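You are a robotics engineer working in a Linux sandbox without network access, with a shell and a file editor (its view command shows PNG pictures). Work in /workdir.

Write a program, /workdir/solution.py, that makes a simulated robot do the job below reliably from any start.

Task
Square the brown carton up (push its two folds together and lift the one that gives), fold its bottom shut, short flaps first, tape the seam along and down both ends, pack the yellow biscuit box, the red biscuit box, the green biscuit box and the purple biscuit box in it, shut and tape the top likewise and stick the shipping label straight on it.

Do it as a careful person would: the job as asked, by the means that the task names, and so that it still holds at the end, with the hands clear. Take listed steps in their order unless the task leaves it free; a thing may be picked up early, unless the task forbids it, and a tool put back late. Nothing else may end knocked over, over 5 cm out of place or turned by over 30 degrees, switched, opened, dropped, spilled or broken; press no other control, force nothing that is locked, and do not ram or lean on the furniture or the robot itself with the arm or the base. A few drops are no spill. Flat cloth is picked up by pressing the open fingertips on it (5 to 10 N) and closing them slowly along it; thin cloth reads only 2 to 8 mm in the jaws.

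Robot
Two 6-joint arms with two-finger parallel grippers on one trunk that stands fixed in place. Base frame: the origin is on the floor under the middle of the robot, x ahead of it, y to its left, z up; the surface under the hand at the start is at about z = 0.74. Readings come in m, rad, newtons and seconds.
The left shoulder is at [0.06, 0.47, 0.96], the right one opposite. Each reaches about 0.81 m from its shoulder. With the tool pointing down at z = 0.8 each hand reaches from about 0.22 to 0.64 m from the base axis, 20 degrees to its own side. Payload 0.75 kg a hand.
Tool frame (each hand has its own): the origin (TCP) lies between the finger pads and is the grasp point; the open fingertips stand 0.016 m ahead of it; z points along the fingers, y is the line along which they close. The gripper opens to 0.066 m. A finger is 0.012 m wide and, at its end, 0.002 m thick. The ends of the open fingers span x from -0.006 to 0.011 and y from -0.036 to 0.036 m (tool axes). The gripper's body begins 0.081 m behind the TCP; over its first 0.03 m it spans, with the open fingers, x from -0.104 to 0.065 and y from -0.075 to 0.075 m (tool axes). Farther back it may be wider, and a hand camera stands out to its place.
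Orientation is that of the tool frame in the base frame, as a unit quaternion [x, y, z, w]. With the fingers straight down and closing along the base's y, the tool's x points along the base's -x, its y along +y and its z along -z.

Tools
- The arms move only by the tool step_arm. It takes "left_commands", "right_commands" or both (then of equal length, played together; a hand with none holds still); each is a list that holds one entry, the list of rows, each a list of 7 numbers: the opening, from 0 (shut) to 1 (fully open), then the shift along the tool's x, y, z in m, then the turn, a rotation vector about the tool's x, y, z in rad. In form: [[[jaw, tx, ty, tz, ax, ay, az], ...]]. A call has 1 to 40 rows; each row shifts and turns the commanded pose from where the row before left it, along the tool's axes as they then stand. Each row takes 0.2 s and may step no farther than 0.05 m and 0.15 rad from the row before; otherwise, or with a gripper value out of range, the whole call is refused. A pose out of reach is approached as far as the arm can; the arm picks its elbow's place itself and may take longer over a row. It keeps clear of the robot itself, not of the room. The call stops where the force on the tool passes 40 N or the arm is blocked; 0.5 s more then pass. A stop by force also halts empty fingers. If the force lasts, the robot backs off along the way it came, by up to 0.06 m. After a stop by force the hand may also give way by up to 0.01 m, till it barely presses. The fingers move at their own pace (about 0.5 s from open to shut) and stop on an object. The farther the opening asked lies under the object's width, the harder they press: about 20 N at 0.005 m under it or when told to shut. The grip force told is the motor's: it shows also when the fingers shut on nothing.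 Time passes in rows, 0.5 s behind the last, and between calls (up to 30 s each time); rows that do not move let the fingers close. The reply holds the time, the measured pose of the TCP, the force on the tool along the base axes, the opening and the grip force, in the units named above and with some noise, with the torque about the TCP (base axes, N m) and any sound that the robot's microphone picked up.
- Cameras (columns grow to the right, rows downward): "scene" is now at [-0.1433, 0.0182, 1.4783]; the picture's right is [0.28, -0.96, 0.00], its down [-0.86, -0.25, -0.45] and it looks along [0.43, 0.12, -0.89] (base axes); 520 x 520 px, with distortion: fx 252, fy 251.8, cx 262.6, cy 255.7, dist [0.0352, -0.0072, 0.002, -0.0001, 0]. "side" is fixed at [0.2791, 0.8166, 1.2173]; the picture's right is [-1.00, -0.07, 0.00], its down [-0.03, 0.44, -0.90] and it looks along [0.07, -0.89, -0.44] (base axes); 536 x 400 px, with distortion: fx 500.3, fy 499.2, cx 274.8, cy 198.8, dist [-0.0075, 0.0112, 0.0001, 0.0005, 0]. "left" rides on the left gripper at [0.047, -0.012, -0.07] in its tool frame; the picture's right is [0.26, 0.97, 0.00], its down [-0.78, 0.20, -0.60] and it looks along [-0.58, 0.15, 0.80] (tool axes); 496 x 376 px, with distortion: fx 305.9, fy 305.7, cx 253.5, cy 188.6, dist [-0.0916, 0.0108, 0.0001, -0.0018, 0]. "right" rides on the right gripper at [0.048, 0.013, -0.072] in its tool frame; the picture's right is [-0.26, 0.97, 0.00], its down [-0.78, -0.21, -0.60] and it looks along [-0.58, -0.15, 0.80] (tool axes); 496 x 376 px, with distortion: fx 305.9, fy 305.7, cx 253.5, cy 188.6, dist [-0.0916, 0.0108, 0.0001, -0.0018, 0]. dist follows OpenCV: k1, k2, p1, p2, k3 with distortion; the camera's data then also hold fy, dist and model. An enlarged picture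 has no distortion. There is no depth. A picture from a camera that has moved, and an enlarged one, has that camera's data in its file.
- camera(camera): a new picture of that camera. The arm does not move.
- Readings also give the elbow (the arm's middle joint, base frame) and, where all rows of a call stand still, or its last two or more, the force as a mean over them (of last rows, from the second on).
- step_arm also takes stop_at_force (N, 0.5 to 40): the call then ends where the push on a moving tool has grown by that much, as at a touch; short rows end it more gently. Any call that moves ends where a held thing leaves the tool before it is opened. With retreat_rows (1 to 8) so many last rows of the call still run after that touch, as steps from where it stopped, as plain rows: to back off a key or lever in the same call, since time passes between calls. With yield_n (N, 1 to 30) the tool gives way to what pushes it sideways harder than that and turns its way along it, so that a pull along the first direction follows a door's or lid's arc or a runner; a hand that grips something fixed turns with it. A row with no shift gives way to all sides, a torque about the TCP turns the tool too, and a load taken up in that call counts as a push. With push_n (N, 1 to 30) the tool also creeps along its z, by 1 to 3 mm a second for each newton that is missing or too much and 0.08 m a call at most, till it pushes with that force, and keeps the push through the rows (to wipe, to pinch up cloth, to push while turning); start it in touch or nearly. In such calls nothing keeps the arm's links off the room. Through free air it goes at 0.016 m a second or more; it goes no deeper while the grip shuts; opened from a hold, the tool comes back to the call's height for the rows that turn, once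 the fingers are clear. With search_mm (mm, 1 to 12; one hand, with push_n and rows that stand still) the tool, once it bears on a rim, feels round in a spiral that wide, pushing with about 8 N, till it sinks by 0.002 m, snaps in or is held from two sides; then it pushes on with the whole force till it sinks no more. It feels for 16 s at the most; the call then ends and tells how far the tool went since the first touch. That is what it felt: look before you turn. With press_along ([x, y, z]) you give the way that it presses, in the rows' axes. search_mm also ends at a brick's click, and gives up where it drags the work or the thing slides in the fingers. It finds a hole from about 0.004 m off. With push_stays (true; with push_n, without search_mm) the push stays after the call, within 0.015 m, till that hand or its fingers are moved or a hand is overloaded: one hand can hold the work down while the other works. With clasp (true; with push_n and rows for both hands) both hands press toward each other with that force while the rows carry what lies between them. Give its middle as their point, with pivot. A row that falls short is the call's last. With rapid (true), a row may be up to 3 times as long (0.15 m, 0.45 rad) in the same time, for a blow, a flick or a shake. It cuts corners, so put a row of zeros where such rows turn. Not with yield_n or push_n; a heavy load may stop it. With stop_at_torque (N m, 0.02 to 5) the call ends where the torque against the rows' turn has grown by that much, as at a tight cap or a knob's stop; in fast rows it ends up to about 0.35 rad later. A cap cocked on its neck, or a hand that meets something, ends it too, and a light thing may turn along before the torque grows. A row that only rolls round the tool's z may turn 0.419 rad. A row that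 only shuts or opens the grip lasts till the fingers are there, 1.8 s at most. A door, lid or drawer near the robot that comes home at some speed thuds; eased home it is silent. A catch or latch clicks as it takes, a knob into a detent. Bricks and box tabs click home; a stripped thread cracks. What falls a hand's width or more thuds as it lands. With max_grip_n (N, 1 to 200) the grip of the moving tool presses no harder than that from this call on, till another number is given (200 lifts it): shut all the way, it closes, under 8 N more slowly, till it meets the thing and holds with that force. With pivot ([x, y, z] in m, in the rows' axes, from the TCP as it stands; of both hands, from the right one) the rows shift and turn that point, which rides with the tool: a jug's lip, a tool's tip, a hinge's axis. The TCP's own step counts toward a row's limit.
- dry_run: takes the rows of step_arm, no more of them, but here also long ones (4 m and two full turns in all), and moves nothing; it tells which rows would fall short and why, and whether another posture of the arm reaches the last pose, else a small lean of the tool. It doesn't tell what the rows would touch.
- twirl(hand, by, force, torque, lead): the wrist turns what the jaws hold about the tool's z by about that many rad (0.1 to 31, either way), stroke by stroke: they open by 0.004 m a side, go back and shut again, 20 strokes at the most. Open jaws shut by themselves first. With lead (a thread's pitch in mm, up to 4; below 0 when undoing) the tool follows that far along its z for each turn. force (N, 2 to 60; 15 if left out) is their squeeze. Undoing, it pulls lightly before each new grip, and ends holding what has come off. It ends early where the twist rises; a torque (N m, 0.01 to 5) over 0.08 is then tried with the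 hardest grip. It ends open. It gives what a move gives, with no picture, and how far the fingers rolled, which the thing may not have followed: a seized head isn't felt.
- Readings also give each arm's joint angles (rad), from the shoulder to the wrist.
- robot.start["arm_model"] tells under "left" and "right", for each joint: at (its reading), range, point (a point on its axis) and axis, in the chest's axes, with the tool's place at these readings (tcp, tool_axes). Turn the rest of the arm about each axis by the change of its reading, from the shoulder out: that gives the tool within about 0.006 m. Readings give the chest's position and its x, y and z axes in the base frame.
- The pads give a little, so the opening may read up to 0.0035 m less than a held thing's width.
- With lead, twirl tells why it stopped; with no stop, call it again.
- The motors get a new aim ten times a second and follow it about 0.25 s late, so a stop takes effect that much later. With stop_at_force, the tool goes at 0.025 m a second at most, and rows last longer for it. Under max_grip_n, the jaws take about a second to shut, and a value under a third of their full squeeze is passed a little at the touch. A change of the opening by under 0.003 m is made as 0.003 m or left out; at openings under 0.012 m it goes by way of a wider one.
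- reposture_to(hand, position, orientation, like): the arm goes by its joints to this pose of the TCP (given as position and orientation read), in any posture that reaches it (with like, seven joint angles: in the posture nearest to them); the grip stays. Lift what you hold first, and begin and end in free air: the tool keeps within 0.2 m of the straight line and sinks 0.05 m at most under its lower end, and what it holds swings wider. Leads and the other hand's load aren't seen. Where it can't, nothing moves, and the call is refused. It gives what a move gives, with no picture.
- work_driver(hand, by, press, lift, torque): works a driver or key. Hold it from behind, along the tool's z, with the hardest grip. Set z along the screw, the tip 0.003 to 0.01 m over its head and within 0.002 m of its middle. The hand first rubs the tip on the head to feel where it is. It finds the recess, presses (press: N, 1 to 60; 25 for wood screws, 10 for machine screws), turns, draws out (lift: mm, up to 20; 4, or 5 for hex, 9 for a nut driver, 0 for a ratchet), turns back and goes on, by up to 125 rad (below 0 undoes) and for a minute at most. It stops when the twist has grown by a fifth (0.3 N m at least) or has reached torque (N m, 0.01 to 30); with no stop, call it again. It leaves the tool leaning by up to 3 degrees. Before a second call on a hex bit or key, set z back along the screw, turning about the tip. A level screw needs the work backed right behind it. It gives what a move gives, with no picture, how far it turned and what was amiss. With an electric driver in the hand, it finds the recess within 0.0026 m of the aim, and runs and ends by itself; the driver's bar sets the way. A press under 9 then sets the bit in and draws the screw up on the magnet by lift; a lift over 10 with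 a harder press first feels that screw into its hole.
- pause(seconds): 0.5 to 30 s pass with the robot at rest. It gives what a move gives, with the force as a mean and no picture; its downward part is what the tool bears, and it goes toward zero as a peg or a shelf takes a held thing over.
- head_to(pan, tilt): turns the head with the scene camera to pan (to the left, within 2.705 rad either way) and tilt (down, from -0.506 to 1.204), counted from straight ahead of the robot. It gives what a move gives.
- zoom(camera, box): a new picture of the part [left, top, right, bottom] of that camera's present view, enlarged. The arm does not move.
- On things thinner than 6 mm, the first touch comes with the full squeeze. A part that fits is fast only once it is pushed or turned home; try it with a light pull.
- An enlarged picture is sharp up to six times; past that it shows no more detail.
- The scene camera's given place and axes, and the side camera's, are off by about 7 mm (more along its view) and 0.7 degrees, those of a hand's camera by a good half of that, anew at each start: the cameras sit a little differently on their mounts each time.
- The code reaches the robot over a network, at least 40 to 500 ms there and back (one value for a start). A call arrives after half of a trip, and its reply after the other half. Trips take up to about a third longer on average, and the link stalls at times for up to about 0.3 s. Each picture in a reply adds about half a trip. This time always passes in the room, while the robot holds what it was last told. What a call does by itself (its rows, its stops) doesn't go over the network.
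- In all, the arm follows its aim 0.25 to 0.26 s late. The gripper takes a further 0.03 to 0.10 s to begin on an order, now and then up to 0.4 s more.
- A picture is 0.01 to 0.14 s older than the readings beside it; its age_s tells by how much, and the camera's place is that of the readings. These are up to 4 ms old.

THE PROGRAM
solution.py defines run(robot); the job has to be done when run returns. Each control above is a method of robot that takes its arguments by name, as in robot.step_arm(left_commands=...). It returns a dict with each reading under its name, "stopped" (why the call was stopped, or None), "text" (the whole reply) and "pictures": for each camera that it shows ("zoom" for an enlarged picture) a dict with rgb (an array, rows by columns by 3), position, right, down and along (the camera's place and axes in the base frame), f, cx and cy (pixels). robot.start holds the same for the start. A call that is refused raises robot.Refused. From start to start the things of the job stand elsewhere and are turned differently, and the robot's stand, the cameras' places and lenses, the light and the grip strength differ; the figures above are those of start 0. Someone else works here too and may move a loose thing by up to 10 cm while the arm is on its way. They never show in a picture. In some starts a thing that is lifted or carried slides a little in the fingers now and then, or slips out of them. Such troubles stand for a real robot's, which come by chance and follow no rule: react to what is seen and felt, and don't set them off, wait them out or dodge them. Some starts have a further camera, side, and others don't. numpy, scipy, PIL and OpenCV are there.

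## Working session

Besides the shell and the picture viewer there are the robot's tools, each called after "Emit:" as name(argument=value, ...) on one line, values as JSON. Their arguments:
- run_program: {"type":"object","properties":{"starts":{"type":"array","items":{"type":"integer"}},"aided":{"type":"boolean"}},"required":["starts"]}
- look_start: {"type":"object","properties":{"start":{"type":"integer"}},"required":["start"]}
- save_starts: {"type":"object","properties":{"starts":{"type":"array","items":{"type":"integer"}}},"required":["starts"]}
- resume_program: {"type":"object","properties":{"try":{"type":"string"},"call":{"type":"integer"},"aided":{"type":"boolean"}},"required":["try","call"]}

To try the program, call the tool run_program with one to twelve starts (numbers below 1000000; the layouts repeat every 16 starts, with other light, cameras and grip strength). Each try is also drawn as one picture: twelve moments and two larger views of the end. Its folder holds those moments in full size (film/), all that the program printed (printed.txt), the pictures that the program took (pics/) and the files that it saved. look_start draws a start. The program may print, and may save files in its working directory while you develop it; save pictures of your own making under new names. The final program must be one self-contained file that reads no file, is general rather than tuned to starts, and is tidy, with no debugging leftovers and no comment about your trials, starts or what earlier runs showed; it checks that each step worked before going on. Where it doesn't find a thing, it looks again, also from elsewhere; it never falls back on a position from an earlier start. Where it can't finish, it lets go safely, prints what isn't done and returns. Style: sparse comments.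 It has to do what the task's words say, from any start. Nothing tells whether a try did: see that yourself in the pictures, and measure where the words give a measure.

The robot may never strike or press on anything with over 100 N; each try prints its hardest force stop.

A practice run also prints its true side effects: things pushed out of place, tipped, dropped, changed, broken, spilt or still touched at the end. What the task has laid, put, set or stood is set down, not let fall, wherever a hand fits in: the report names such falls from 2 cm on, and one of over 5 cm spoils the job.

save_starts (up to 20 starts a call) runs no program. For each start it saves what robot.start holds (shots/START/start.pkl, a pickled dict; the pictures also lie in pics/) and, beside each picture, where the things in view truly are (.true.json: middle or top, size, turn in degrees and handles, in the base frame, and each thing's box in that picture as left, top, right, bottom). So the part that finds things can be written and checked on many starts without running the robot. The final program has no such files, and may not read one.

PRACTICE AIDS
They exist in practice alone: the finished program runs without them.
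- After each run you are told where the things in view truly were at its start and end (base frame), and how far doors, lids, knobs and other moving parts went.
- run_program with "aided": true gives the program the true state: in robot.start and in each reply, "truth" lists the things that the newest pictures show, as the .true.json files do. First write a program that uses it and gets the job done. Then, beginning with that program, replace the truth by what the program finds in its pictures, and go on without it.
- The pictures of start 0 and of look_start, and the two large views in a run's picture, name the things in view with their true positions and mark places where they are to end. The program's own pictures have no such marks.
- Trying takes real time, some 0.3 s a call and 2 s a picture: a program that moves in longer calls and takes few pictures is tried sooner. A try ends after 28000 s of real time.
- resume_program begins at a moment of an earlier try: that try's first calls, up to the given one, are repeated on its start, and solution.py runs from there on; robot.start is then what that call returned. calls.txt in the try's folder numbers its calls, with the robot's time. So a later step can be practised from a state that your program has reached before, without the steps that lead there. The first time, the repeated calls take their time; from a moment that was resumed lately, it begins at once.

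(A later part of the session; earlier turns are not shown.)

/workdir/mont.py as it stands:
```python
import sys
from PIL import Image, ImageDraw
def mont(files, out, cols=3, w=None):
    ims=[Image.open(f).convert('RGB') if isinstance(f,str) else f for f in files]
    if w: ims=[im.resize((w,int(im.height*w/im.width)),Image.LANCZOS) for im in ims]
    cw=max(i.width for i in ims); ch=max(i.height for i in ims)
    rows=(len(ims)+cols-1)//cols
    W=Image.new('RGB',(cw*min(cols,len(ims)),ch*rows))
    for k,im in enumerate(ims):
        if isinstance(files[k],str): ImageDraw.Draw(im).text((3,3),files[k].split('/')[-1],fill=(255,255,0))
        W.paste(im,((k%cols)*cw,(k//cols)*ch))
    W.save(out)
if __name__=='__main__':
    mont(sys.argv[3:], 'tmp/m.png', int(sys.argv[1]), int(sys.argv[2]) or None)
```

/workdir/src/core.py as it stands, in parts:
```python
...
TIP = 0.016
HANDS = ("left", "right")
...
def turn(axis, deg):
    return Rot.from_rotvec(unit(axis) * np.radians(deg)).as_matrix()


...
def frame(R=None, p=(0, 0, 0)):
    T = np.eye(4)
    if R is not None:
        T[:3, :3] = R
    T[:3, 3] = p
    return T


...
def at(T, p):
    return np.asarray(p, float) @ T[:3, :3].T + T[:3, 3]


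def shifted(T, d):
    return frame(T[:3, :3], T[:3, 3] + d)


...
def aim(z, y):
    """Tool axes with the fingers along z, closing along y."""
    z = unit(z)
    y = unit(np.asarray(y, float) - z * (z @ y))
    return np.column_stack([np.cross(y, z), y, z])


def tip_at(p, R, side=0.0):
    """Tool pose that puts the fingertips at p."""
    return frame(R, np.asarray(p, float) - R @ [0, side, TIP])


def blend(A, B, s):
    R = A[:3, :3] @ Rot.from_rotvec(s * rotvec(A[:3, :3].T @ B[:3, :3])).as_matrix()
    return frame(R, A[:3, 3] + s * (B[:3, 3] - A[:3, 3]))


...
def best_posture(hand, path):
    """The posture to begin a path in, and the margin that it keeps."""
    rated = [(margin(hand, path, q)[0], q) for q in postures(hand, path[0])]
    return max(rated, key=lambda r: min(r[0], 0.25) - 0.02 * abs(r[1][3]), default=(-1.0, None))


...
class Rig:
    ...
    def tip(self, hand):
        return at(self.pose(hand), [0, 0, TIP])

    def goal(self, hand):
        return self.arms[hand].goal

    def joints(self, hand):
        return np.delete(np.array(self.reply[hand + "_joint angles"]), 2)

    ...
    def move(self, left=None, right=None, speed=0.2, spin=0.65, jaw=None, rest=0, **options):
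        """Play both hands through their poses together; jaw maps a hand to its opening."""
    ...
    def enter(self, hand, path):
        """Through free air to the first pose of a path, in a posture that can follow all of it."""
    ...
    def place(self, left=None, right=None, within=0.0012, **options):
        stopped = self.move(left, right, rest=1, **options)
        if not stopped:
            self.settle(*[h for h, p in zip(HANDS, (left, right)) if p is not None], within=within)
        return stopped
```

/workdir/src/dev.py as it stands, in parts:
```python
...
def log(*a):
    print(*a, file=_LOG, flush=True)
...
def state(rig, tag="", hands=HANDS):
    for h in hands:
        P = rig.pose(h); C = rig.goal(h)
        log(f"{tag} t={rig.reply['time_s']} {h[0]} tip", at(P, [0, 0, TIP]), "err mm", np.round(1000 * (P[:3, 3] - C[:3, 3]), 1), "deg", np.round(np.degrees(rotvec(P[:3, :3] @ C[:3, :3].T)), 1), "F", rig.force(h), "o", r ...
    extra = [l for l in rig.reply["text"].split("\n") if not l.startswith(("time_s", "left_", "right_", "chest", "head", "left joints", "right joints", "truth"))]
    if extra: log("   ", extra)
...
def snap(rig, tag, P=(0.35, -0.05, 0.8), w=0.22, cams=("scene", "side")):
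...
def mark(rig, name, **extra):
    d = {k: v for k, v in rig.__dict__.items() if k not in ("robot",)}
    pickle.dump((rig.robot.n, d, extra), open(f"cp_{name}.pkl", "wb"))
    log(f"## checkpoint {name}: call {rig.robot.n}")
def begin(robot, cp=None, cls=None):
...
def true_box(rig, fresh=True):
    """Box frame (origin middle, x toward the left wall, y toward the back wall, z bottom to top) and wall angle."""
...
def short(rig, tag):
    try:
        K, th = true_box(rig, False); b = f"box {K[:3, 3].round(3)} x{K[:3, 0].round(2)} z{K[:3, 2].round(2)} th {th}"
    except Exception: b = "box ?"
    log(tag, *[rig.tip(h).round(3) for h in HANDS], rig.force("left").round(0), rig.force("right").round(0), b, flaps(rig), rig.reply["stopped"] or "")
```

```bash
cd /workdir && cat src/dev.py src/exp.py b.sh last.sh tmp/ld.py
```

```text
import json, pickle, os
np.set_printoptions(precision=4, suppress=True, linewidth=200)
_LOG = open("log.txt", "w")
def log(*a):
    print(*a, file=_LOG, flush=True)
def truth(rig, reply=None):
    return {t["name"].replace("brown carton ", "").replace(" biscuit box", ""): t for t in (reply or rig.reply).get("truth", [])}
def state(rig, tag="", hands=HANDS):
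    for h in hands:
        P = rig.pose(h); C = rig.goal(h)
        log(f"{tag} t={rig.reply['time_s']} {h[0]} tip", at(P, [0, 0, TIP]), "err mm", np.round(1000 * (P[:3, 3] - C[:3, 3]), 1), "deg", np.round(np.degrees(rotvec(P[:3, :3] @ C[:3, :3].T)), 1), "F", rig.force(h), "o", rig.opening(h), rig.reply[h + "_grip_force"], rig.reply["stopped"] or "")
    extra = [l for l in rig.reply["text"].split("\n") if not l.startswith(("time_s", "left_", "right_", "chest", "head", "left joints", "right joints", "truth"))]
    if extra: log("   ", extra)
def carton(rig, tag=""):
    t = truth(rig)
    c = t.get("brown carton")
    log(tag, "carton", c and (c["centre"], c["yaw"], c["tilt"]), {k.replace(" flap", "").replace("bottom", "b").replace("top", "t").replace(" ", "_"): v["now"] for k, v in t.items() if "now" in v})
_N = [0]
def snap(rig, tag, P=(0.35, -0.05, 0.8), w=0.22, cams=("scene", "side")):
    from PIL import Image
    for c in cams:
        if c in HANDS:
            r = rig.robot.camera(camera=c); pic = r["pictures"][c]
        else:
            if not hasattr(rig, "_full"): rig._full = {}
            if c not in rig._full:
                try: rig._full[c] = rig.robot.camera(camera=c)["pictures"][c]
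                except rig.robot.Refused: continue
            v = View(rig._full[c]); uv = v.project(np.array(P)); H, W = v.rgb.shape[:2]
            s = w * v.K[0, 0] / np.linalg.norm(v.T[:3, 3] - P); sy = min(s * H / W, H / 2); s = sy * W / H
            u0 = np.clip(uv[0] - s, 0, W - 2 * s); v0 = np.clip(uv[1] - sy, 0, H - 2 * sy)
            r = rig.robot.zoom(camera=c, box=[int(u0), int(v0), int(u0 + 2 * s), int(v0 + 2 * sy)]); pic = r["pictures"]["zoom"]
        Image.fromarray(pic["rgb"]).save(f"s{_N[0]:02d}_{tag}_{c}.png")
        if "truth" in r: rig.reply["truth"] = r["truth"]
    _N[0] += 1
class Counter:
    """Counts calls so that checkpoints can be resumed."""
    def __init__(self, robot, n=0):
        self._r, self.n, self.start, self.Refused = robot, n, robot.start, robot.Refused
    def __getattr__(self, k):
        f = getattr(self._r, k)
        def call(**kw):
            self.n += 1
            return f(**kw)
        return call
def mark(rig, name, **extra):
    d = {k: v for k, v in rig.__dict__.items() if k not in ("robot",)}
    pickle.dump((rig.robot.n, d, extra), open(f"cp_{name}.pkl", "wb"))
    log(f"## checkpoint {name}: call {rig.robot.n}")
def begin(robot, cp=None, cls=None):
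    import sys, types
    m = types.ModuleType(Rig.__module__); m.__dict__.update(globals()); sys.modules[Rig.__module__] = m
    rig = (cls or Rig)(Counter(robot))
    extra = {}
    if cp:
        n, d, extra = pickle.load(open("/workdir/runs/" + cp, "rb"))
        rig.__dict__.update(d); rig.robot.n = n
    return rig, extra
def true_box(rig, fresh=True):
    """Box frame (origin middle, x toward the left wall, y toward the back wall, z bottom to top) and wall angle."""
    if fresh:
        r = rig.robot.zoom(camera="scene", box=[130, 130, 390, 390]); rig.reply["truth"] = r["truth"]
    t = truth(rig)
    th = [t[k]["now"] if k != "back wall" else 180 - t[k]["now"] for k in ("right wall", "left wall", "back wall") if k in t]
    th = th[0] if th else 90.0
    c, s = np.cos(np.radians(th)), np.sin(np.radians(th))
    o = np.array([-0.067 * c, 0.067 * s, 0])
    loc = {"left wall": (0.1 - 0.134 * c, 0.134 * s, 0), "right wall": (-0.1, 0, 0), "back wall": (-0.1 - 0.134 * c, 0.134 * s, 0)}
    for e, sg in (("bottom", -1), ("top", 1)):
        loc.update({f"front {e} flap": (0, -0.0015, sg * 0.0455), f"back {e} flap": (-0.134 * c, 0.134 * s + 0.0015, sg * 0.0455),
                    f"left {e} flap": (0.1015 - 0.067 * c, 0.067 * s, sg * 0.042), f"right {e} flap": (-0.1015 - 0.067 * c, 0.067 * s, sg * 0.042)})
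    A, B = [], []
    for k, p in loc.items():
        if k in t: A.append(np.array(p) - o); B.append(t[k]["pivot"])
        if k in t and k.endswith("wall"): A.append(np.array(p) - o - 0.06 * Z); B.append(t[k]["pivot"] + 0.06 * np.array(t[k]["axis"]))
    if "brown carton" in t: A.append(np.array([0, -0.0015, 0]) - o); B.append(t["brown carton"]["centre"])
    A, B = np.array(A), np.array(B)
    R = Rot.align_vectors(B - B.mean(0), A - A.mean(0))[0].as_matrix()
    return frame(R, B.mean(0) - R @ A.mean(0)), th
def flaps(rig):
    return " ".join(f"{k[0]}{k.split()[1][0]}={v['now']:.0f}" for k, v in sorted(truth(rig).items(), key=lambda kv: kv[0].split()[1:] + [kv[0]]) if k.endswith("flap"))
def short(rig, tag):
    try:
        K, th = true_box(rig, False); b = f"box {K[:3, 3].round(3)} x{K[:3, 0].round(2)} z{K[:3, 2].round(2)} th {th}"
    except Exception: b = "box ?"
    log(tag, *[rig.tip(h).round(3) for h in HANDS], rig.force("left").round(0), rig.force("right").round(0), b, flaps(rig), rig.reply["stopped"] or "")
def run(robot):
    rig, e = begin(robot, "018_start3/cp_rel.pkl")
    K, th = true_box(rig); short(rig, "0")
    RL = aim([0.15, -1, -0.9], [1, 0, 0]); RL = RL if RL[2, 0] < 0 else RL @ turn(Z, 180)
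    def clasp(K, gap):
        R = aim([1, -0.27, 0], [0, 0, 1]); R = R if R[1, 0] < 0 else R @ turn(Z, 180)
        return tip_at(at(K, [0.103 + gap, 0.012, 0]), RL), K @ tip_at([-0.103 - gap, 0.012, 0], R)
    G = frame(np.column_stack([Y, X, -Z]), [0.31, -0.03, 0.8535])
    up = lambda K, z: frame(K[:3, :3], [*K[:2, 3], z])
    path = [blend(up(K, 0.905), up(G, 0.905), s) for s in np.linspace(0, 1, 10)] + [up(G, 0.865)]
    P = [clasp(k, -0.007) for k in path]
    rig.move(right=shifted(rig.goal("right"), [0, -0.12, 0.08]), jaw={"left": 0.0, "right": 0.7})
    for i, h in enumerate(HANDS):
        way = [clasp(up(K, 0.92), 0.04)[i], clasp(K, 0.03)[i]] + [p[i] for p in P]
        log(best_posture(h, way)); rig.enter(h, way); state(rig, "enter", [h]); log(rig.joints(h))
    rig.place(*clasp(K, 0.025), within=0.002); short(rig, "near")
    gap = -0.008
    for n in range(3):
        rig.move(*clasp(K, gap), speed=0.04, rest=1)
        lag = (rig.tip("left") - rig.tip("right")) @ K[:3, 0] - 2 * (0.103 + gap)
        short(rig, f"clasp {gap:.4f} {lag:.4f}")
        if lag > 0.009: break
        gap -= (0.013 - lag) / 2
    P = [clasp(k, gap) for k in path]
    rig.move([p[0] for p in P], [p[1] for p in P], speed=0.1, rest=1); short(rig, "turned")
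    snap(rig, "turned", P=(0.31, -0.03, 0.85))
    rig.move(*clasp(G, gap), speed=0.04, rest=1); short(rig, "down")
    rig.move(*clasp(G, 0.02), speed=0.04, rest=1); short(rig, "free")
    K, th = true_box(rig)
    mark(rig, "stood", K=K)
    c = K[:3, 3]
    def fold(s, a, r=0.045):
        R = aim([0, -s * 0.45, -1], [0, 1, 0])
        return tip_at([c[0], c[1] + s * (0.102 - r * np.sin(np.radians(a))), 0.8955 + r * np.cos(np.radians(a))], R)
    rig.move(shifted(rig.goal("left"), [0, 0.05, 0.1]), shifted(rig.goal("right"), [0, -0.05, 0.1]), jaw={"left": 0, "right": 0})
    for h, sg in zip(HANDS, (1, -1)):
        rig.enter(h, [shifted(fold(sg, -30), [0, sg * 0.02, 0.03]), fold(sg, 0), fold(sg, 140)]); log(rig.joints(h))
    rig.move(fold(1, -30), fold(-1, -30))
    for a0, a1 in ((0, 45), (60, 90), (100, 120), (130, 140)):
        rig.move([fold(1, a) for a in np.linspace(a0, a1, 4)], [fold(-1, a) for a in np.linspace(a0, a1, 4)], speed=0.06, rest=1); short(rig, a1)
    snap(rig, "short", P=(0.31, -0.03, 0.87))
    rig.move(shifted(rig.goal("left"), [0, 0.04, 0.13]), shifted(rig.goal("right"), [0, -0.04, 0.13]), speed=0.1, rest=1); short(rig, "rel")
    snap(rig, "shortrel", P=(0.31, -0.03, 0.87))
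    mark(rig, "short")
#!/bin/bash
# build a practice solution.py from parts
cd /workdir; cat "$@" > solution.py; python3 -c "import ast;ast.parse(open('solution.py').read())"
#!/bin/bash
# last.sh COLS WIDTH GLOB : print the newest run's log and build a montage
cd /workdir; R=$(ls -d runs/* | sort -V | tail -1); echo $R; cut -c1-${CUT:-190} $R/log.txt | tail -${N:-60}
rm -f tmp/m.png; [ -n "$1" ] && (cd /workdir; c=$1; w=$2; shift 2; fs=""; for g in "$@"; do fs="$fs $(ls $R/$g)"; done; python3 mont.py $c $w $fs)
true
import pickle,sys,types
src=open('/workdir/src/core.py').read()
m=types.ModuleType('<run_path>'); exec(src,m.__dict__); sys.modules['<run_path>']=m
globals().update({k:v for k,v in m.__dict__.items() if not k.startswith('__')})
np.set_printoptions(precision=3,suppress=True,linewidth=200)
def cp(n): return pickle.load(open('/workdir/runs/'+n,'rb'))
```

View /workdir/start0/pics/000_scene.png

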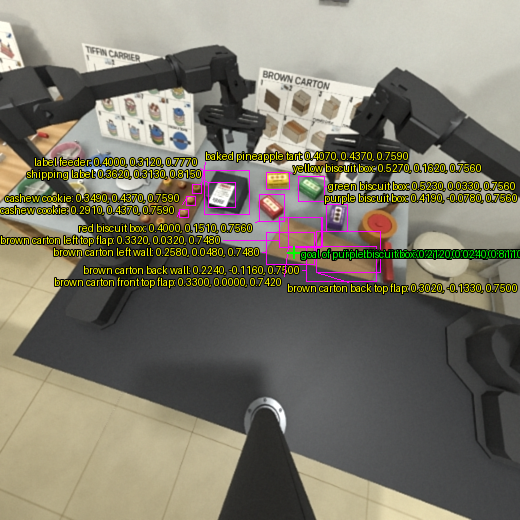

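```bash
cd /workdir && cat runs/022_start3/log.txt | cut -c1-260; ls runs/022_start3 runs/018_start3; cat shots/3/*scene*.true.json 2>/dev/null | head -c 100; ls shots/3 shots/3/pics
```

```text
0 [0.31  0.264 0.972] [ 0.34  -0.004  0.909] [ 0. -1. -1.] [ 1.  2. -3.] box [0.337 0.012 0.811] x[0.07 1.   0.  ] z[ 1.   -0.07  0.  ] th 80.7 bb=-0 lb=-0 rb=-0 bt=-0 lt=1 rt=-0 
(np.float64(0.33098420125269523), array([ 0.5356,  0.0268,  2.1975,  1.1767,  0.6774, -1.8635]))
enter t=67.8 l tip [0.3445 0.1544 0.93  ] err mm [-2.7 -0.  -2.5] deg [-0.2  0.4  0.2] F [-5.3  4.   1.1] o 0.0 17.1 
[ 0.538  0.028  2.206  1.19   0.674 -1.871]
(np.float64(0.30920413871054664), array([ 0.4804,  0.216 ,  2.3589, -1.2322, -1.0594,  0.5494]))
enter t=71.3 r tip [ 0.3244 -0.1322  0.9297] err mm [-2.3 -1.3 -1.7] deg [-0.4  0.9  0. ] F [-5.6 -1.6  2.4] o 0.046 0.1 
[ 0.48   0.215  2.363  1.901  1.054 -2.576]
near [0.345 0.138 0.823] [ 0.329 -0.116  0.824] [ 2. -2. -4.] [ 3.  3. -8.] box [0.337 0.012 0.81 ] x[0.07 1.   0.  ] z[ 1.   -0.07  0.  ] th 80.7 lb=-0 rb=-0 bt=-0 lt=1 rt=-0 
clasp -0.0080 0.0107 [0.347 0.113 0.822] [ 0.333 -0.088  0.819] [-4.  7.  4.] [-4. -8.  4.] box [0.343 0.014 0.809] x[0.1  0.99 0.  ] z[ 0.99 -0.1   0.  ] th 77.4 bb=-0 fb=1 lb=-0 rb=-0 bt=-0 lt=1 rt=-0 
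turned [0.324 0.067 0.867] [ 0.321 -0.125  0.866] [ 0. -1.  4.] [-6. -2.  5.] box [0.339 0.01  0.802] x[0.11 0.99 0.01] z[ 0.99 -0.11  0.  ] th 59.1 bb=0 fb=1 lb=-0 rb=-0 bt=-0 lt=1 rt=-0 
down [0.324 0.066 0.856] [ 0.321 -0.125  0.854] [ 0. -1.  4.] [-5. -1.  5.] box [0.339 0.006 0.799] x[0.11 0.99 0.  ] z[ 0.99 -0.11  0.  ] th 54.6 bb=0 fb=1 lb=-0 rb=-0 bt=-0 lt=1 rt=-0 
free [0.323 0.092 0.856] [ 0.319 -0.152  0.855] [ 6. -5. -4.] [ 4.  2. -7.] box [0.339 0.005 0.799] x[0.11 0.99 0.01] z[ 0.99 -0.11  0.  ] th 54.5 bb=0 fb=1 lb=-0 rb=-0 bt=-0 lt=1 rt=-0 
## checkpoint stood: call 63
[0.688 0.054 1.841 0.382 1.002 0.52 ]
[0.71  0.087 1.812 0.375 1.014 0.55 ]
45 [0.342 0.08  0.927] [ 0.34  -0.07   0.921] [-5.  7. -0.] [-6. -7. -0.] box [0.339 0.005 0.799] x[0.11 0.99 0.01] z[ 0.99 -0.11  0.  ] th 54.5 bb=0 fb=1 lb=-0 rb=-0 bt=-0 lt=1 rt=-0 
90 [0.343 0.064 0.898] [ 0.341 -0.055  0.893] [ 1. -0.  4.] [2. 1. 3.] box [0.339 0.005 0.799] x[0.11 0.99 0.01] z[ 0.99 -0.11  0.  ] th 54.5 bb=0 fb=1 lb=-0 rb=-0 bt=-0 lt=1 rt=-0 
120 [0.34  0.068 0.875] [ 0.339 -0.061  0.87 ] [ 0. -2.  2.] [-1.  1.  4.] box [0.339 0.005 0.799] x[0.11 0.99 0.01] z[ 0.99 -0.11  0.  ] th 54.5 bb=0 fb=1 lb=-0 rb=-0 bt=-0 lt=1 rt=-0 
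140 [0.34  0.078 0.863] [ 0.34  -0.071  0.86 ] [ 3. -4.  0.] [2. 4. 1.] box [0.339 0.005 0.799] x[0.11 0.99 0.01] z[ 0.99 -0.11  0.  ] th 54.5 bb=0 fb=1 lb=-0 rb=-0 bt=-0 lt=1 rt=-0 
rel [0.339 0.122 0.991] [ 0.34  -0.115  0.985] [ 1. -1. -5.] [ 1.  0. -5.] box [0.339 0.005 0.799] x[0.11 0.99 0.01] z[ 0.99 -0.11 -0.  ] th 54.2 bb=0 lb=-0 rb=-0 bt=-0 lt=1 rt=-0 
## checkpoint short: call 76
runs/018_start3:
calls.txt
cp_over.pkl
cp_rel.pkl
film
film.png
log.txt
pics
printed.txt
s00_over_scene.png
s00_over_side.png
s01_rel_scene.png
s01_rel_side.png
solution.py

runs/022_start3:
calls.txt
cp_short.pkl
cp_stood.pkl
film
film.png
log.txt
pics
printed.txt
s00_turned_scene.png
s00_turned_side.png
s01_short_scene.png
s01_short_side.png
s02_shortrel_scene.png
s02_shortrel_side.png
solution.py
shots/3:
pics
start.pkl

shots/3/pics:
000_left.json
000_left.png
000_left.true.json
000_right.json
000_right.png
000_right.true.json
000_scene.json
000_scene.png
000_scene.true.json
000_side.json
000_side.png
000_side.true.json
```

```bash
cd /workdir && cat > tmp/cone.py <<'EOF'
exec(open('/workdir/tmp/ld.py').read())
def hull(g):
    P=[]
    for sy in (-1,1):
        for x in (0,0.01): P.append((x,sy*g/2,0))
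        for x in (-0.025,0.029): P+= [(x,sy*(g/2+0.025),0.065),(x,sy*(g/2+0.005),0.065)]
        for x in (-0.018,0.018):
            for s in (0.092,0.117): P.append((x,sy*0.075,s))
        for x in (0.04,0.062):
            for s in (0.088,0.11): P.append((x,sy*0.025,s))
        for x in (-0.03,-0.115):
            for s in (0.107,0.15): P.append((x,sy*0.025,s))
    P=np.array(P); P[:,2]=TIP-P[:,2]; return P
def pose(h,c,al,phi,up=0.0):
    s=1 if h=="left" else -1
    a=np.radians(al)
    R=aim([0,-s*np.cos(a),-np.sin(a)],X)
    if R[2,0]>0: R=R@turn(Z,180)
    Q=turn(Y,phi)
    return tip_at(np.array(c)+Q@np.array([0,s*0.1,up]),Q@R)
for cx,cy in ((0.33,0),(0.28,0),(0.38,0),(0.33,0.08),(0.33,-0.08)):
  print(cx,cy)
  for al in (0,10,20,30,40,50,60):
    row=[]
    for p0 in (-90,-70,-45,-20,0):
        m=[];low=[]
        for h in HANDS:
            path=[pose(h,(cx,cy,0.811),al,p0)]+[pose(h,(cx,cy,0.89),al,p) for p in np.linspace(p0,p0+90,10)]+[pose(h,(cx,cy,0.8535),al,p0+90)]
            m.append(best_posture(h,path)[0]); low.append(min(at(T,hull(0.05))[[i for i in range(36) if i%18>=6],2].min() for T in path))
        row.append(f"{min(m):5.2f}/{min(low):.3f}")
    print("  al",al,*row)
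EOF
python3 tmp/cone.py
```

```text
0.33 0
  al 0  0.33/0.736  0.33/0.734  0.33/0.745  0.33/0.744  0.33/0.749
  al 10  0.30/0.736  0.37/0.740  0.46/0.757  0.42/0.759  0.36/0.765
  al 20  0.24/0.736  0.41/0.745  0.47/0.768  0.42/0.776  0.30/0.779
  al 30  0.19/0.736  0.43/0.751  0.43/0.779  0.37/0.793  0.36/0.779
  al 40  0.18/0.736  0.30/0.756  0.30/0.790  0.29/0.799  0.30/0.779
  al 50 -0.11/0.736 -0.11/0.761 -0.11/0.800  0.13/0.803  0.22/0.779
  al 60 -0.19/0.736 -0.19/0.765 -0.19/0.808 -0.04/0.807  0.12/0.779
0.28 0
  al 0  0.27/0.736  0.27/0.734  0.27/0.745  0.27/0.744  0.27/0.749
  al 10  0.20/0.736  0.28/0.740  0.39/0.757  0.40/0.759  0.33/0.765
  al 20  0.12/0.736  0.30/0.745  0.48/0.768  0.44/0.776  0.31/0.779
  al 30  0.08/0.736  0.35/0.751  0.43/0.779  0.42/0.793  0.25/0.779
  al 40  0.11/0.736  0.26/0.756  0.26/0.790  0.27/0.799  0.38/0.779
  al 50 -0.50/0.736 -0.50/0.761 -0.50/0.800  0.04/0.803  0.31/0.779
  al 60  0.03/0.736  0.03/0.765  0.03/0.808 -0.10/0.807  0.24/0.779
0.38 0
  al 0  0.32/0.736  0.32/0.734  0.32/0.745  0.32/0.744  0.32/0.749
  al 10  0.35/0.736  0.39/0.740  0.43/0.757  0.43/0.759  0.37/0.765
  al 20  0.34/0.736  0.45/0.745  0.47/0.768  0.40/0.776  0.29/0.779
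  al 30  0.31/0.736  0.43/0.751  0.43/0.779  0.32/0.793  0.28/0.779
  al 40  0.29/0.736  0.33/0.756  0.33/0.790  0.21/0.799  0.19/0.779
  al 50 -0.03/0.736 -0.03/0.761 -0.03/0.800  0.20/0.803  0.09/0.779
  al 60 -0.38/0.736 -0.38/0.765 -0.38/0.808  0.05/0.807 -0.05/0.779
0.33 0.08
  al 0  0.27/0.736  0.27/0.734  0.27/0.745  0.27/0.744  0.27/0.749
  al 10  0.23/0.736  0.30/0.740  0.39/0.757  0.34/0.759  0.28/0.765
  al 20  0.14/0.736  0.31/0.745  0.47/0.768  0.33/0.776  0.22/0.779
  al 30  0.02/0.736  0.30/0.751  0.41/0.779  0.28/0.793  0.29/0.779
  al 40 -0.05/0.736  0.16/0.756  0.16/0.790  0.19/0.799  0.20/0.779
  al 50 -0.68/0.736 -0.68/0.761 -0.70/0.800  0.03/0.803  0.10/0.779
  al 60 -0.07/0.736 -0.07/0.765 -0.07/0.808  0.04/0.807 -0.05/0.779
0.33 -0.08
  al 0  0.27/0.736  0.27/0.734  0.27/0.745  0.27/0.744  0.27/0.749
  al 10  0.23/0.736  0.30/0.740  0.39/0.757  0.34/0.759  0.28/0.765
  al 20  0.14/0.736  0.31/0.745  0.47/0.768  0.33/0.776  0.22/0.779
  al 30  0.02/0.736  0.30/0.751  0.41/0.779  0.28/0.793  0.29/0.779
  al 40 -0.05/0.736  0.16/0.756  0.16/0.790  0.19/0.799  0.20/0.779
  al 50 -0.68/0.736 -0.68/0.761 -0.70/0.800  0.03/0.803  0.10/0.779
  al 60 -0.07/0.736 -0.07/0.765 -0.07/0.808  0.04/0.807 -0.05/0.779
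```

```bash
cd /workdir && cat > src/exp.py <<'EOF'
def clasp_poses(C, phi, gap, al=30.0):
    """C: frame at the middle with y along the carton's length and z up."""
    out = []
    for s in (1, -1):
        a = np.radians(al)
        R = aim([0, -s * np.cos(a), -np.sin(a)], X)
        R = R if R[2, 0] < 0 else R @ turn(Z, 180)
        out.append(C @ frame(turn(Y, phi)) @ tip_at([0, s * (0.103 + gap), 0], R))
    return out
def run(robot):
    rig, e = begin(robot, "018_start3/cp_rel.pkl")
    K, th = true_box(rig); short(rig, "0")
    yaw = np.degrees(np.arctan2(K[1, 2], K[0, 2]))
    C = frame(turn(Z, yaw), K[:3, 3]); G = frame(None, [0.31, -0.03, 0.8535])
    up = lambda K, z: frame(K[:3, :3], [*K[:2, 3], z])
    way = [(C, -30), (up(C, 0.85), -30)] + [(blend(up(C, 0.89), up(G, 0.89), s), -30 + 90 * s) for s in np.linspace(0, 1, 10)] + [(up(G, 0.865), 60)]
    rig.move(right=shifted(rig.goal("right"), [0, -0.12, 0.08]), jaw={"left": 0.7, "right": 0.7})
    for i, h in enumerate(HANDS):
        rig.enter(h, [clasp_poses(up(C, 0.92), -30, 0.04)[i], clasp_poses(C, -30, 0.03)[i]] + [clasp_poses(c, p, -0.015)[i] for c, p in way]); log(rig.joints(h))
    rig.place(*clasp_poses(C, -30, 0.025), within=0.002); short(rig, "near")
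    gap = -0.010
    for n in range(3):
        rig.move(*clasp_poses(C, -30, gap), speed=0.04, rest=1)
        lag = (rig.tip("left") - rig.tip("right")) @ C[:3, 1] - 2 * (0.103 + gap)
        short(rig, f"clasp {gap:.4f} {lag:.4f}")
        if lag > 0.022: break
        gap -= (0.028 - lag) / 2
    P = [clasp_poses(c, p, gap) for c, p in way]
    rig.move([p[0] for p in P[:3]], [p[1] for p in P[:3]], speed=0.1, rest=1); K, th = true_box(rig); short(rig, "lifted")
    snap(rig, "lifted", P=(0.31, -0.03, 0.85))
    if K[2, 3] < 0.85: return
    rig.move([p[0] for p in P[3:]], [p[1] for p in P[3:]], speed=0.1, rest=1); true_box(rig); short(rig, "turned")
    snap(rig, "turned", P=(0.31, -0.03, 0.85))
    rig.move(*clasp_poses(G, 60, gap), speed=0.04, rest=1); short(rig, "down")
    rig.move(*clasp_poses(G, 60, 0.02), speed=0.04, rest=1)
    K, th = true_box(rig); short(rig, "free")
    snap(rig, "free", P=(0.31, -0.03, 0.85))
    mark(rig, "stood", K=K)
EOF
./b.sh src/core.py src/dev.py src/exp.py
```

```text
(no output)
```

Emit:
resume_program(try="runs/018_start3", call=48, aided=true)

```text
start 3: the program ran to its end; ended at 95 s after 24 calls; force stops 1, the hardest at 44 N; side effects: none; picture: runs/023_start3/film.png
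truly, at the start (base frame, m): brown carton middle [0.33, 0.002, 0.742], turned -90.0 degrees; yellow biscuit box middle [0.529, 0.051, 0.756], turned -179.0 degrees; brown carton inside top [0.29, 0.002, 0.811], turned -90.0 degrees; red biscuit box middle [0.515, -0.021, 0.756], turned -1.0 degrees; green biscuit box middle [0.515, -0.105, 0.756], turned 1.0 degrees; purple biscuit box middle [0.541, -0.204, 0.756], turned 139.0 degrees; shipping label middle [0.433, 0.2, 0.815], turned -90.0 degrees; brown carton back wall middle [0.33, -0.132, 0.75], turned to 178.0 degrees (shut 90.0, open 0.0); brown carton right wall middle [0.33, -0.165, 0.744], turned to 2.0 degrees (shut 90.0, open 0.0); brown carton back bottom flap middle [0.25, -0.132, 0.75], turned to 0.0 degrees (shut 90.0, open 0.0); brown carton back top flap middle [0.41, -0.132, 0.75], turned to 0.0 degrees (shut 90.0, open 0.0); brown carton right bottom flap middle [0.254, -0.165, 0.744], turned to -0.0 degrees (shut 90.0, open 0.0); brown carton right top flap middle [0.406, -0.165, 0.744], turned to -0.0 degrees (shut 90.0, open 0.0); brown carton left bottom flap middle [0.254, 0.035, 0.748], turned to 0.0 degrees (shut 90.0, open 0.0); brown carton front bottom flap middle [0.25, 0.002, 0.742], turned to 0.0 degrees (shut 90.0, open 0.0); red tape gun middle [0.383, -0.327, 0.769], turned 0.0 degrees
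truly, at the end (base frame, m): brown carton middle [0.313, 0.044, 0.742], turned -100.0 degrees; yellow biscuit box middle [0.529, 0.051, 0.756], turned -179.0 degrees; red biscuit box middle [0.517, -0.022, 0.756], turned -1.0 degrees; green biscuit box middle [0.515, -0.105, 0.756], turned 1.0 degrees; purple biscuit box middle [0.541, -0.204, 0.756], turned 139.0 degrees; shipping label middle [0.434, 0.202, 0.815], turned -91.0 degrees; brown carton left wall middle [0.323, 0.105, 0.8], turned to 54.1 degrees (shut 90.0, open 0.0); brown carton left bottom flap middle [0.248, 0.118, 0.8], turned to -0.0 degrees (shut 90.0, open 0.0); brown carton right top flap middle [0.365, -0.108, 0.797], turned to -0.9 degrees (shut 90.0, open 0.0); brown carton left top flap middle [0.398, 0.092, 0.799], turned to 1.4 degrees (shut 90.0, open 0.0); brown carton right wall middle [0.29, -0.095, 0.797], turned to 54.1 degrees (shut 90.0, open 0.0); brown carton back top flap middle [0.379, -0.047, 0.856], turned to -1.0 degrees (shut 90.0, open 0.0); brown carton back wall middle [0.3, -0.034, 0.855], turned to 125.9 degrees (shut 90.0, open 0.0); brown carton right bottom flap middle [0.215, -0.082, 0.798], turned to 1.3 degrees (shut 90.0, open 0.0); brown carton front bottom flap middle [0.234, 0.058, 0.742], turned to 1.0 degrees (shut 90.0, open 0.0); brown carton front top flap middle [0.392, 0.031, 0.742], turned to 0.1 degrees (shut 90.0, open 0.0)
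truly, parts that move: brown carton back wall turns from 90 (shut) to 0 (open) degrees: 178 at the start, 99.3 to 178 on the way, 125.9 at the end; brown carton right wall turns from 90 (shut) to 0 (open) degrees: 2 at the start, 2 to 80.7 on the way, 54.1 at the end; brown carton back bottom flap turns from 90 (shut) to 0 (open) degrees: 0 at the start, 0 to 4 on the way, 1.4 at the end; brown carton back top flap turns from 90 (shut) to 0 (open) degrees: 0 at the start, -1 to 0 on the way, -1 at the end; brown carton right bottom flap turns from 90 (shut) to 0 (open) degrees: -0 at the start, -0 to 1.3 on the way, 1.3 at the end; brown carton right top flap turns from 90 (shut) to 0 (open) degrees: -0 at the start, -0.9 to 0.2 on the way, -0.9 at the end; brown carton left bottom flap turns from 90 (shut) to 0 (open) degrees: 0 at the start, 0 to 0 on the way, -0 at the end; brown carton front bottom flap turns from 90 (shut) to 0 (open) degrees: 0 at the start, 0 to 1 on the way, 1 at the end
```

```bash
cd /workdir && CUT=260 N=40 ./last.sh 3 500 's*side.png' 's*scene.png'
```

```text
runs/023_start3
0 [0.31  0.264 0.972] [ 0.34  -0.004  0.909] [ 0. -1. -1.] [ 1.  2. -3.] box [0.337 0.012 0.811] x[0.07 1.   0.  ] z[ 1.   -0.07  0.  ] th 80.7 bb=-0 lb=-0 rb=-0 bt=-0 lt=1 rt=-0 
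[ 0.464  0.12   2.375 -1.325 -0.829  0.134]
[ 0.661  0.047  2.45  -0.941 -0.628 -0.014]
near [0.347 0.14  0.811] [ 0.327 -0.115  0.81 ] [ 2. -1.  3.] [-0. -0.  1.] box [0.337 0.012 0.81 ] x[0.07 1.   0.  ] z[ 1.   -0.07  0.  ] th 80.7 lb=-0 rb=-0 bt=-0 lt=1 rt=-0 
clasp -0.0100 0.0064 [0.348 0.108 0.811] [ 0.33  -0.084  0.806] [-4.  6.  4.] [-3. -7.  4.] box [0.345 0.006 0.821] x[-0.04  0.99 -0.11] z[ 1.    0.04 -0.  ] th 69.1 bb=-0 lb=-0 rb=-0 ft=0 lt=1 rt=-0 
clasp -0.0208 0.0156 [0.351 0.101 0.808] [ 0.335 -0.078  0.804] [-5. 11.  7.] [ -3. -12.   6.] box [0.356 0.002 0.83 ] x[-0.06  0.97 -0.22] z[ 1.    0.06 -0.  ] th 59.2 bb=2 lb=-0 rb=-0 ft=0 lt=1 rt=-0 
clasp -0.0270 0.0288 [0.356 0.103 0.807] [ 0.338 -0.078  0.801] [-5. 17.  7.] [ -6. -20.   9.] box [0.361 0.002 0.83 ] x[-0.04  0.98 -0.22] z[ 1.    0.04 -0.  ] th 60.2 bb=4 lb=-0 rb=0 ft=0 lt=1 rt=-0 
lifted [0.342 0.09  0.889] [ 0.329 -0.065  0.888] [ 0.  0. -6.] [ 2. -1. -6.] box [0.364 0.024 0.853] x[-0.07  0.9  -0.43] z[ 1.    0.07 -0.02] th 49.2 bb=2 lb=-0 rb=0 bt=-0 lt=1 rt=-0 
turned [0.317 0.04  0.889] [ 0.316 -0.118  0.874] [-5.  4. 21.] [-14. -25.  21.] box [0.318 0.023 0.8  ] x[0.19 0.98 0.  ] z[ 0.98 -0.19 -0.  ] th 57.3 bb=1 lb=-0 rb=0 bt=-0 ft=-0 lt=5 rt=-0 
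down [0.316 0.038 0.885] [ 0.317 -0.121  0.868] [ 2. -4. -2.] [ 4. -0. -5.] box [0.317 0.021 0.798] x[0.21 0.98 0.  ] z[ 0.98 -0.21  0.  ] th 53.2 bb=1 lb=-0 rb=0 bt=-1 lt=4 rt=0 stopped in row 3 (right hand): the force on the tool passed its limit at 44 N (th
free [0.311 0.098 0.855] [ 0.307 -0.153  0.857] [ 6. -4. -5.] [ 6.  3. -4.] box [0.307 0.005 0.798] x[0.17 0.99 0.01] z[ 0.99 -0.17  0.  ] th 54.1 fb=1 lb=-0 rb=1 bt=-1 ft=0 lt=1 rt=-1 
## checkpoint stood: call 72
```

View /workdir/tmp/m.png

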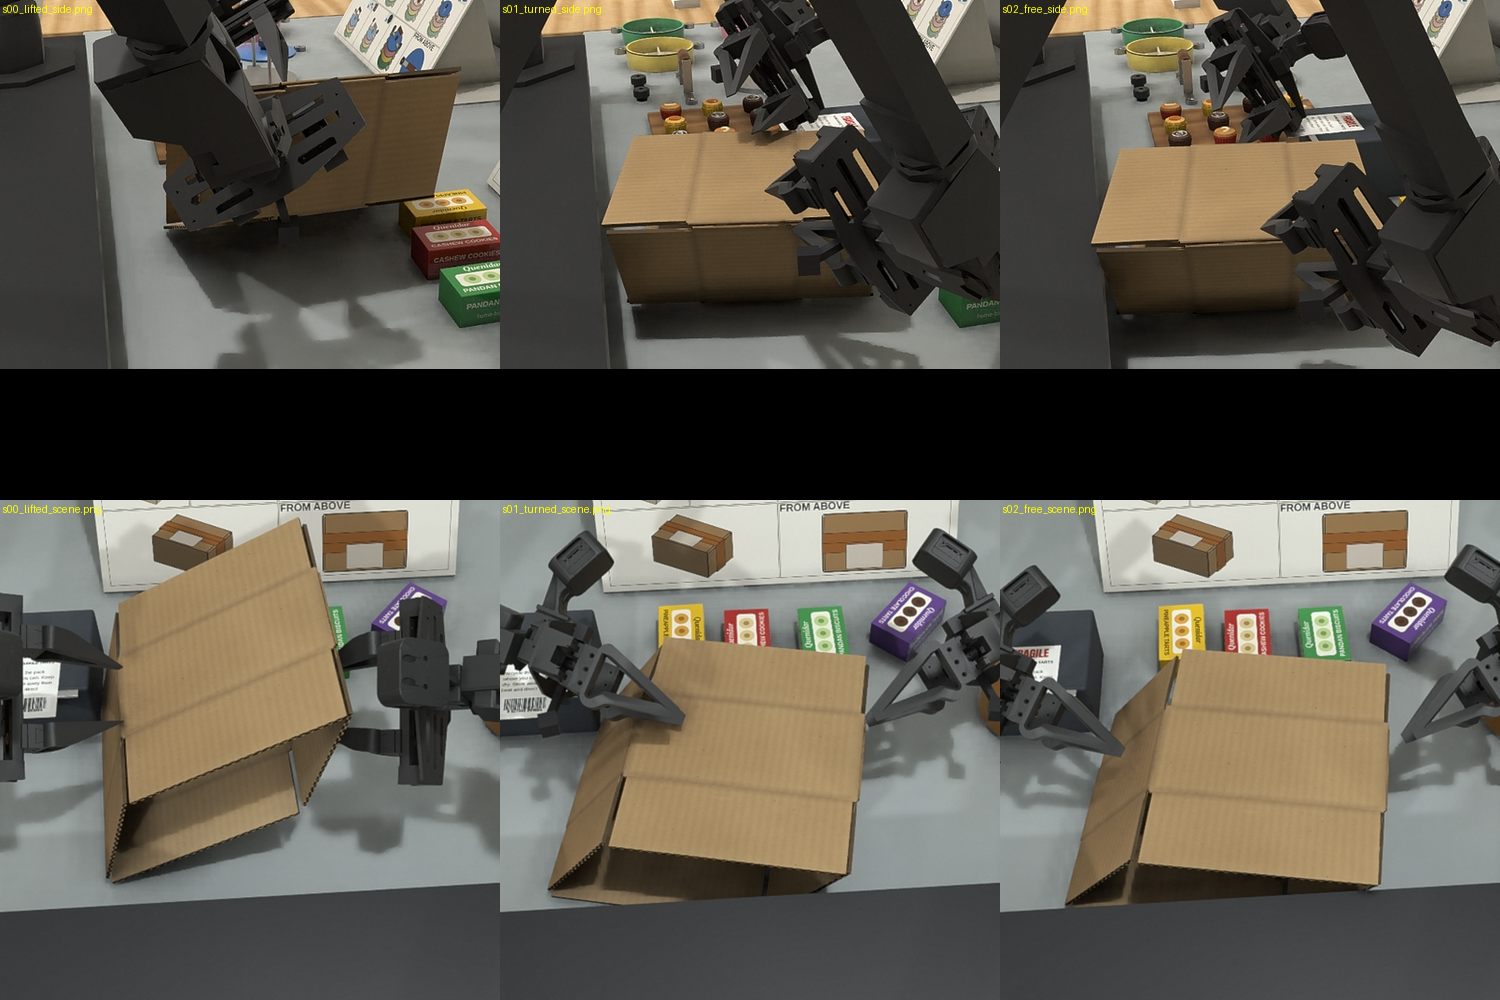

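```bash
cd /workdir; cat tmp/lay.py | head -40; python3 tmp/lay.py; ls -t tmp | head -3
```

```text
import json,glob,cv2,numpy as np
ims=[]
for s in range(16):
    T={}
    for f in glob.glob(f'shots/{s}/pics/*.true.json'):
        for t in json.load(open(f))['things']: T[t['name']]=t
    im=np.full((330,420,3),255,np.uint8)
    px=lambda x,y:(int(210-y*440),int(330-x*440))
    def rect(c,sz,yaw,col,fill=False):
        a=np.radians(yaw); u=np.array([np.cos(a),np.sin(a)]); v=np.array([-u[1],u[0]])
        P=np.array([px(*(np.array(c[:2])+i*u*sz[0]/2+j*v*sz[1]/2)) for i,j in((1,1),(1,-1),(-1,-1),(-1,1))])
        (cv2.fillPoly(im,[P],col) if fill else cv2.polylines(im,[P],True,col,1))
    for g in np.arange(-0.4,0.41,0.1): cv2.line(im,px(0,g),px(0.75,g),(200,200,200) if abs(g)>0.01 else (120,120,120))
    for g in np.arange(0.1,0.71,0.1): cv2.line(im,px(g,-0.5),px(g,0.5),(200,200,200)); cv2.putText(im,f"{g:.1f}",px(g,0.47),0,0.35,(0,0,0))
    cv2.line(im,px(0.17,-0.5),px(0.17,0.5),(0,0,0))
    cols={'yellow':(0,200,230),'red b':(0,0,220),'green':(0,170,0),'purple':(160,0,140)}
    for n,t in T.items():
        if n=='brown carton':
            a=np.radians(t['yaw']); rect(np.array(t['centre'][:2])+0.067*np.array([np.cos(a),np.sin(a)]),(0.334,0.228),t['yaw'],(40,90,160))
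        elif 'size' in t and 'centre' in t:
            c=[v for k,v in cols.items() if n.startswith(k)]
            rect(t['centre'],t['size'],t['yaw'],c[0] if c else (60,60,60),bool(c))
    cv2.putText(im,str(s),(5,18),0,0.6,(0,0,255),2)
    ims.append(im[:290])
cv2.imwrite('tmp/m.png',np.vstack([np.hstack(ims[i:i+4]) for i in range(0,16,4)]))
m.png
cone.py
a.py
```

View /workdir/tmp/m.png

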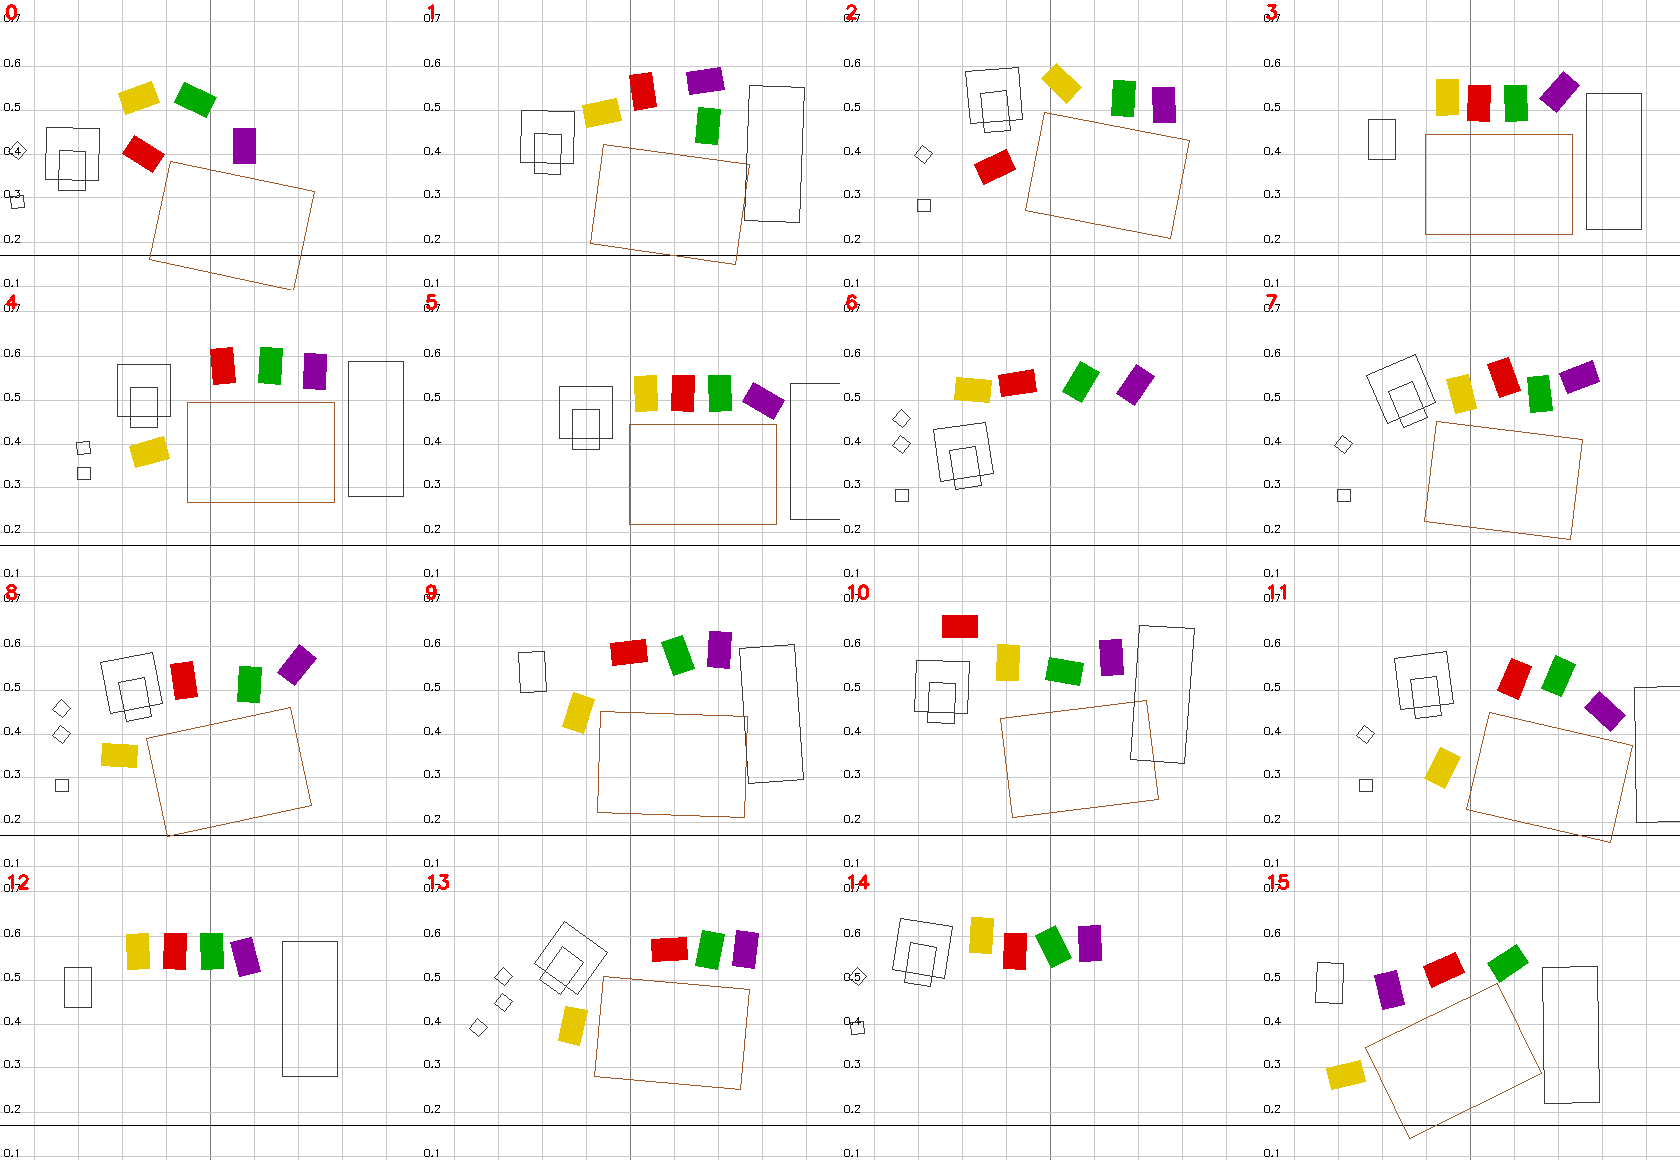

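```bash
cd /workdir && python3 mont.py 4 400 shots/{0,1,2,5,6,9,12,14}/pics/000_side.png 2>&1 | tail -1; cp tmp/m.png tmp/m2.png; ls shots/*/pics/000_side.png; python3 tmp/lay.py
```

```text
shots/0/pics/000_side.png
shots/1/pics/000_side.png
shots/10/pics/000_side.png
shots/11/pics/000_side.png
shots/12/pics/000_side.png
shots/13/pics/000_side.png
shots/14/pics/000_side.png
shots/15/pics/000_side.png
shots/2/pics/000_side.png
shots/3/pics/000_side.png
shots/4/pics/000_side.png
shots/5/pics/000_side.png
shots/6/pics/000_side.png
shots/7/pics/000_side.png
shots/8/pics/000_side.png
shots/9/pics/000_side.png
```

```bash
cd /workdir && cat > src/exp.py <<'EOF'
def pinch(K, back=0.0, pitch=42.0, side=0.02):
    a = np.radians(pitch)
    R = aim([0, -np.sin(a), np.cos(a)], X)
    R = R if R[1, 0] < 0 else R @ turn(Z, 180)
    return [K @ tip_at(np.array([s * 0.1015, side, -0.090]) - back * R[:, 2], R) for s in (1, -1)]
def run(robot):
    rig, e = begin(robot, "018_start3/cp_rel.pkl")
    K, th = true_box(rig); short(rig, "0")
    G = frame(np.column_stack([Y, X, -Z]), [0.31, -0.03, 0.8535])
    up = lambda K, z: frame(K[:3, :3], [*K[:2, 3], z])
    way = [up(K, 0.83)] + [blend(up(K, 0.86), up(G, 0.885), s) for s in np.linspace(0, 0.5, 5)]
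    way = [up(K, 0.83)] + [up(blend(K, G, s), 0.74 + 0.012 + 0.1135 * np.sin(s * np.pi / 2) + 0.07 * np.cos(s * np.pi / 2) + 0.02 * np.sin(s * np.pi)) for s in np.linspace(0, 1, 12)]
    rig.move(right=shifted(rig.goal("right"), [0, -0.05, 0.08]), jaw={"left": 0.6, "right": 0.6})
    for i, h in enumerate(HANDS):
        path = [shifted(pinch(K, 0.06)[i], 0.07 * Z), pinch(K, 0.05)[i], pinch(K)[i]] + [pinch(k)[i] for k in way]
        log(best_posture(h, path)); rig.enter(h, path); log(rig.joints(h))
    rig.place(*pinch(K, 0.05), within=0.002); short(rig, "near")
    rig.move(*pinch(K), speed=0.06, rest=1); short(rig, "in")
    rig.move(jaw={"left": 0, "right": 0}, rest=2); state(rig, "grip"); true_box(rig); short(rig, "grip")
    snap(rig, "grip", P=(0.31, -0.03, 0.85))
    P = [pinch(k) for k in way]
    rig.move([p[0] for p in P[:7]], [p[1] for p in P[:7]], speed=0.1, rest=1); K, th = true_box(rig); short(rig, "half")
    snap(rig, "half", P=(0.31, -0.03, 0.85))
    rig.move([p[0] for p in P[7:]], [p[1] for p in P[7:]], speed=0.1, rest=1); true_box(rig); short(rig, "turned")
    rig.move(*pinch(G), speed=0.04, rest=1); short(rig, "down")
    mark(rig, "held")
    rig.move(jaw={"left": 0.6, "right": 0.6}, rest=2)
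    K, th = true_box(rig); short(rig, "free")
    snap(rig, "free", P=(0.31, -0.03, 0.85))
    mark(rig, "stood", K=K)
EOF
./b.sh src/core.py src/dev.py src/exp.py
```

```text
(no output)
```

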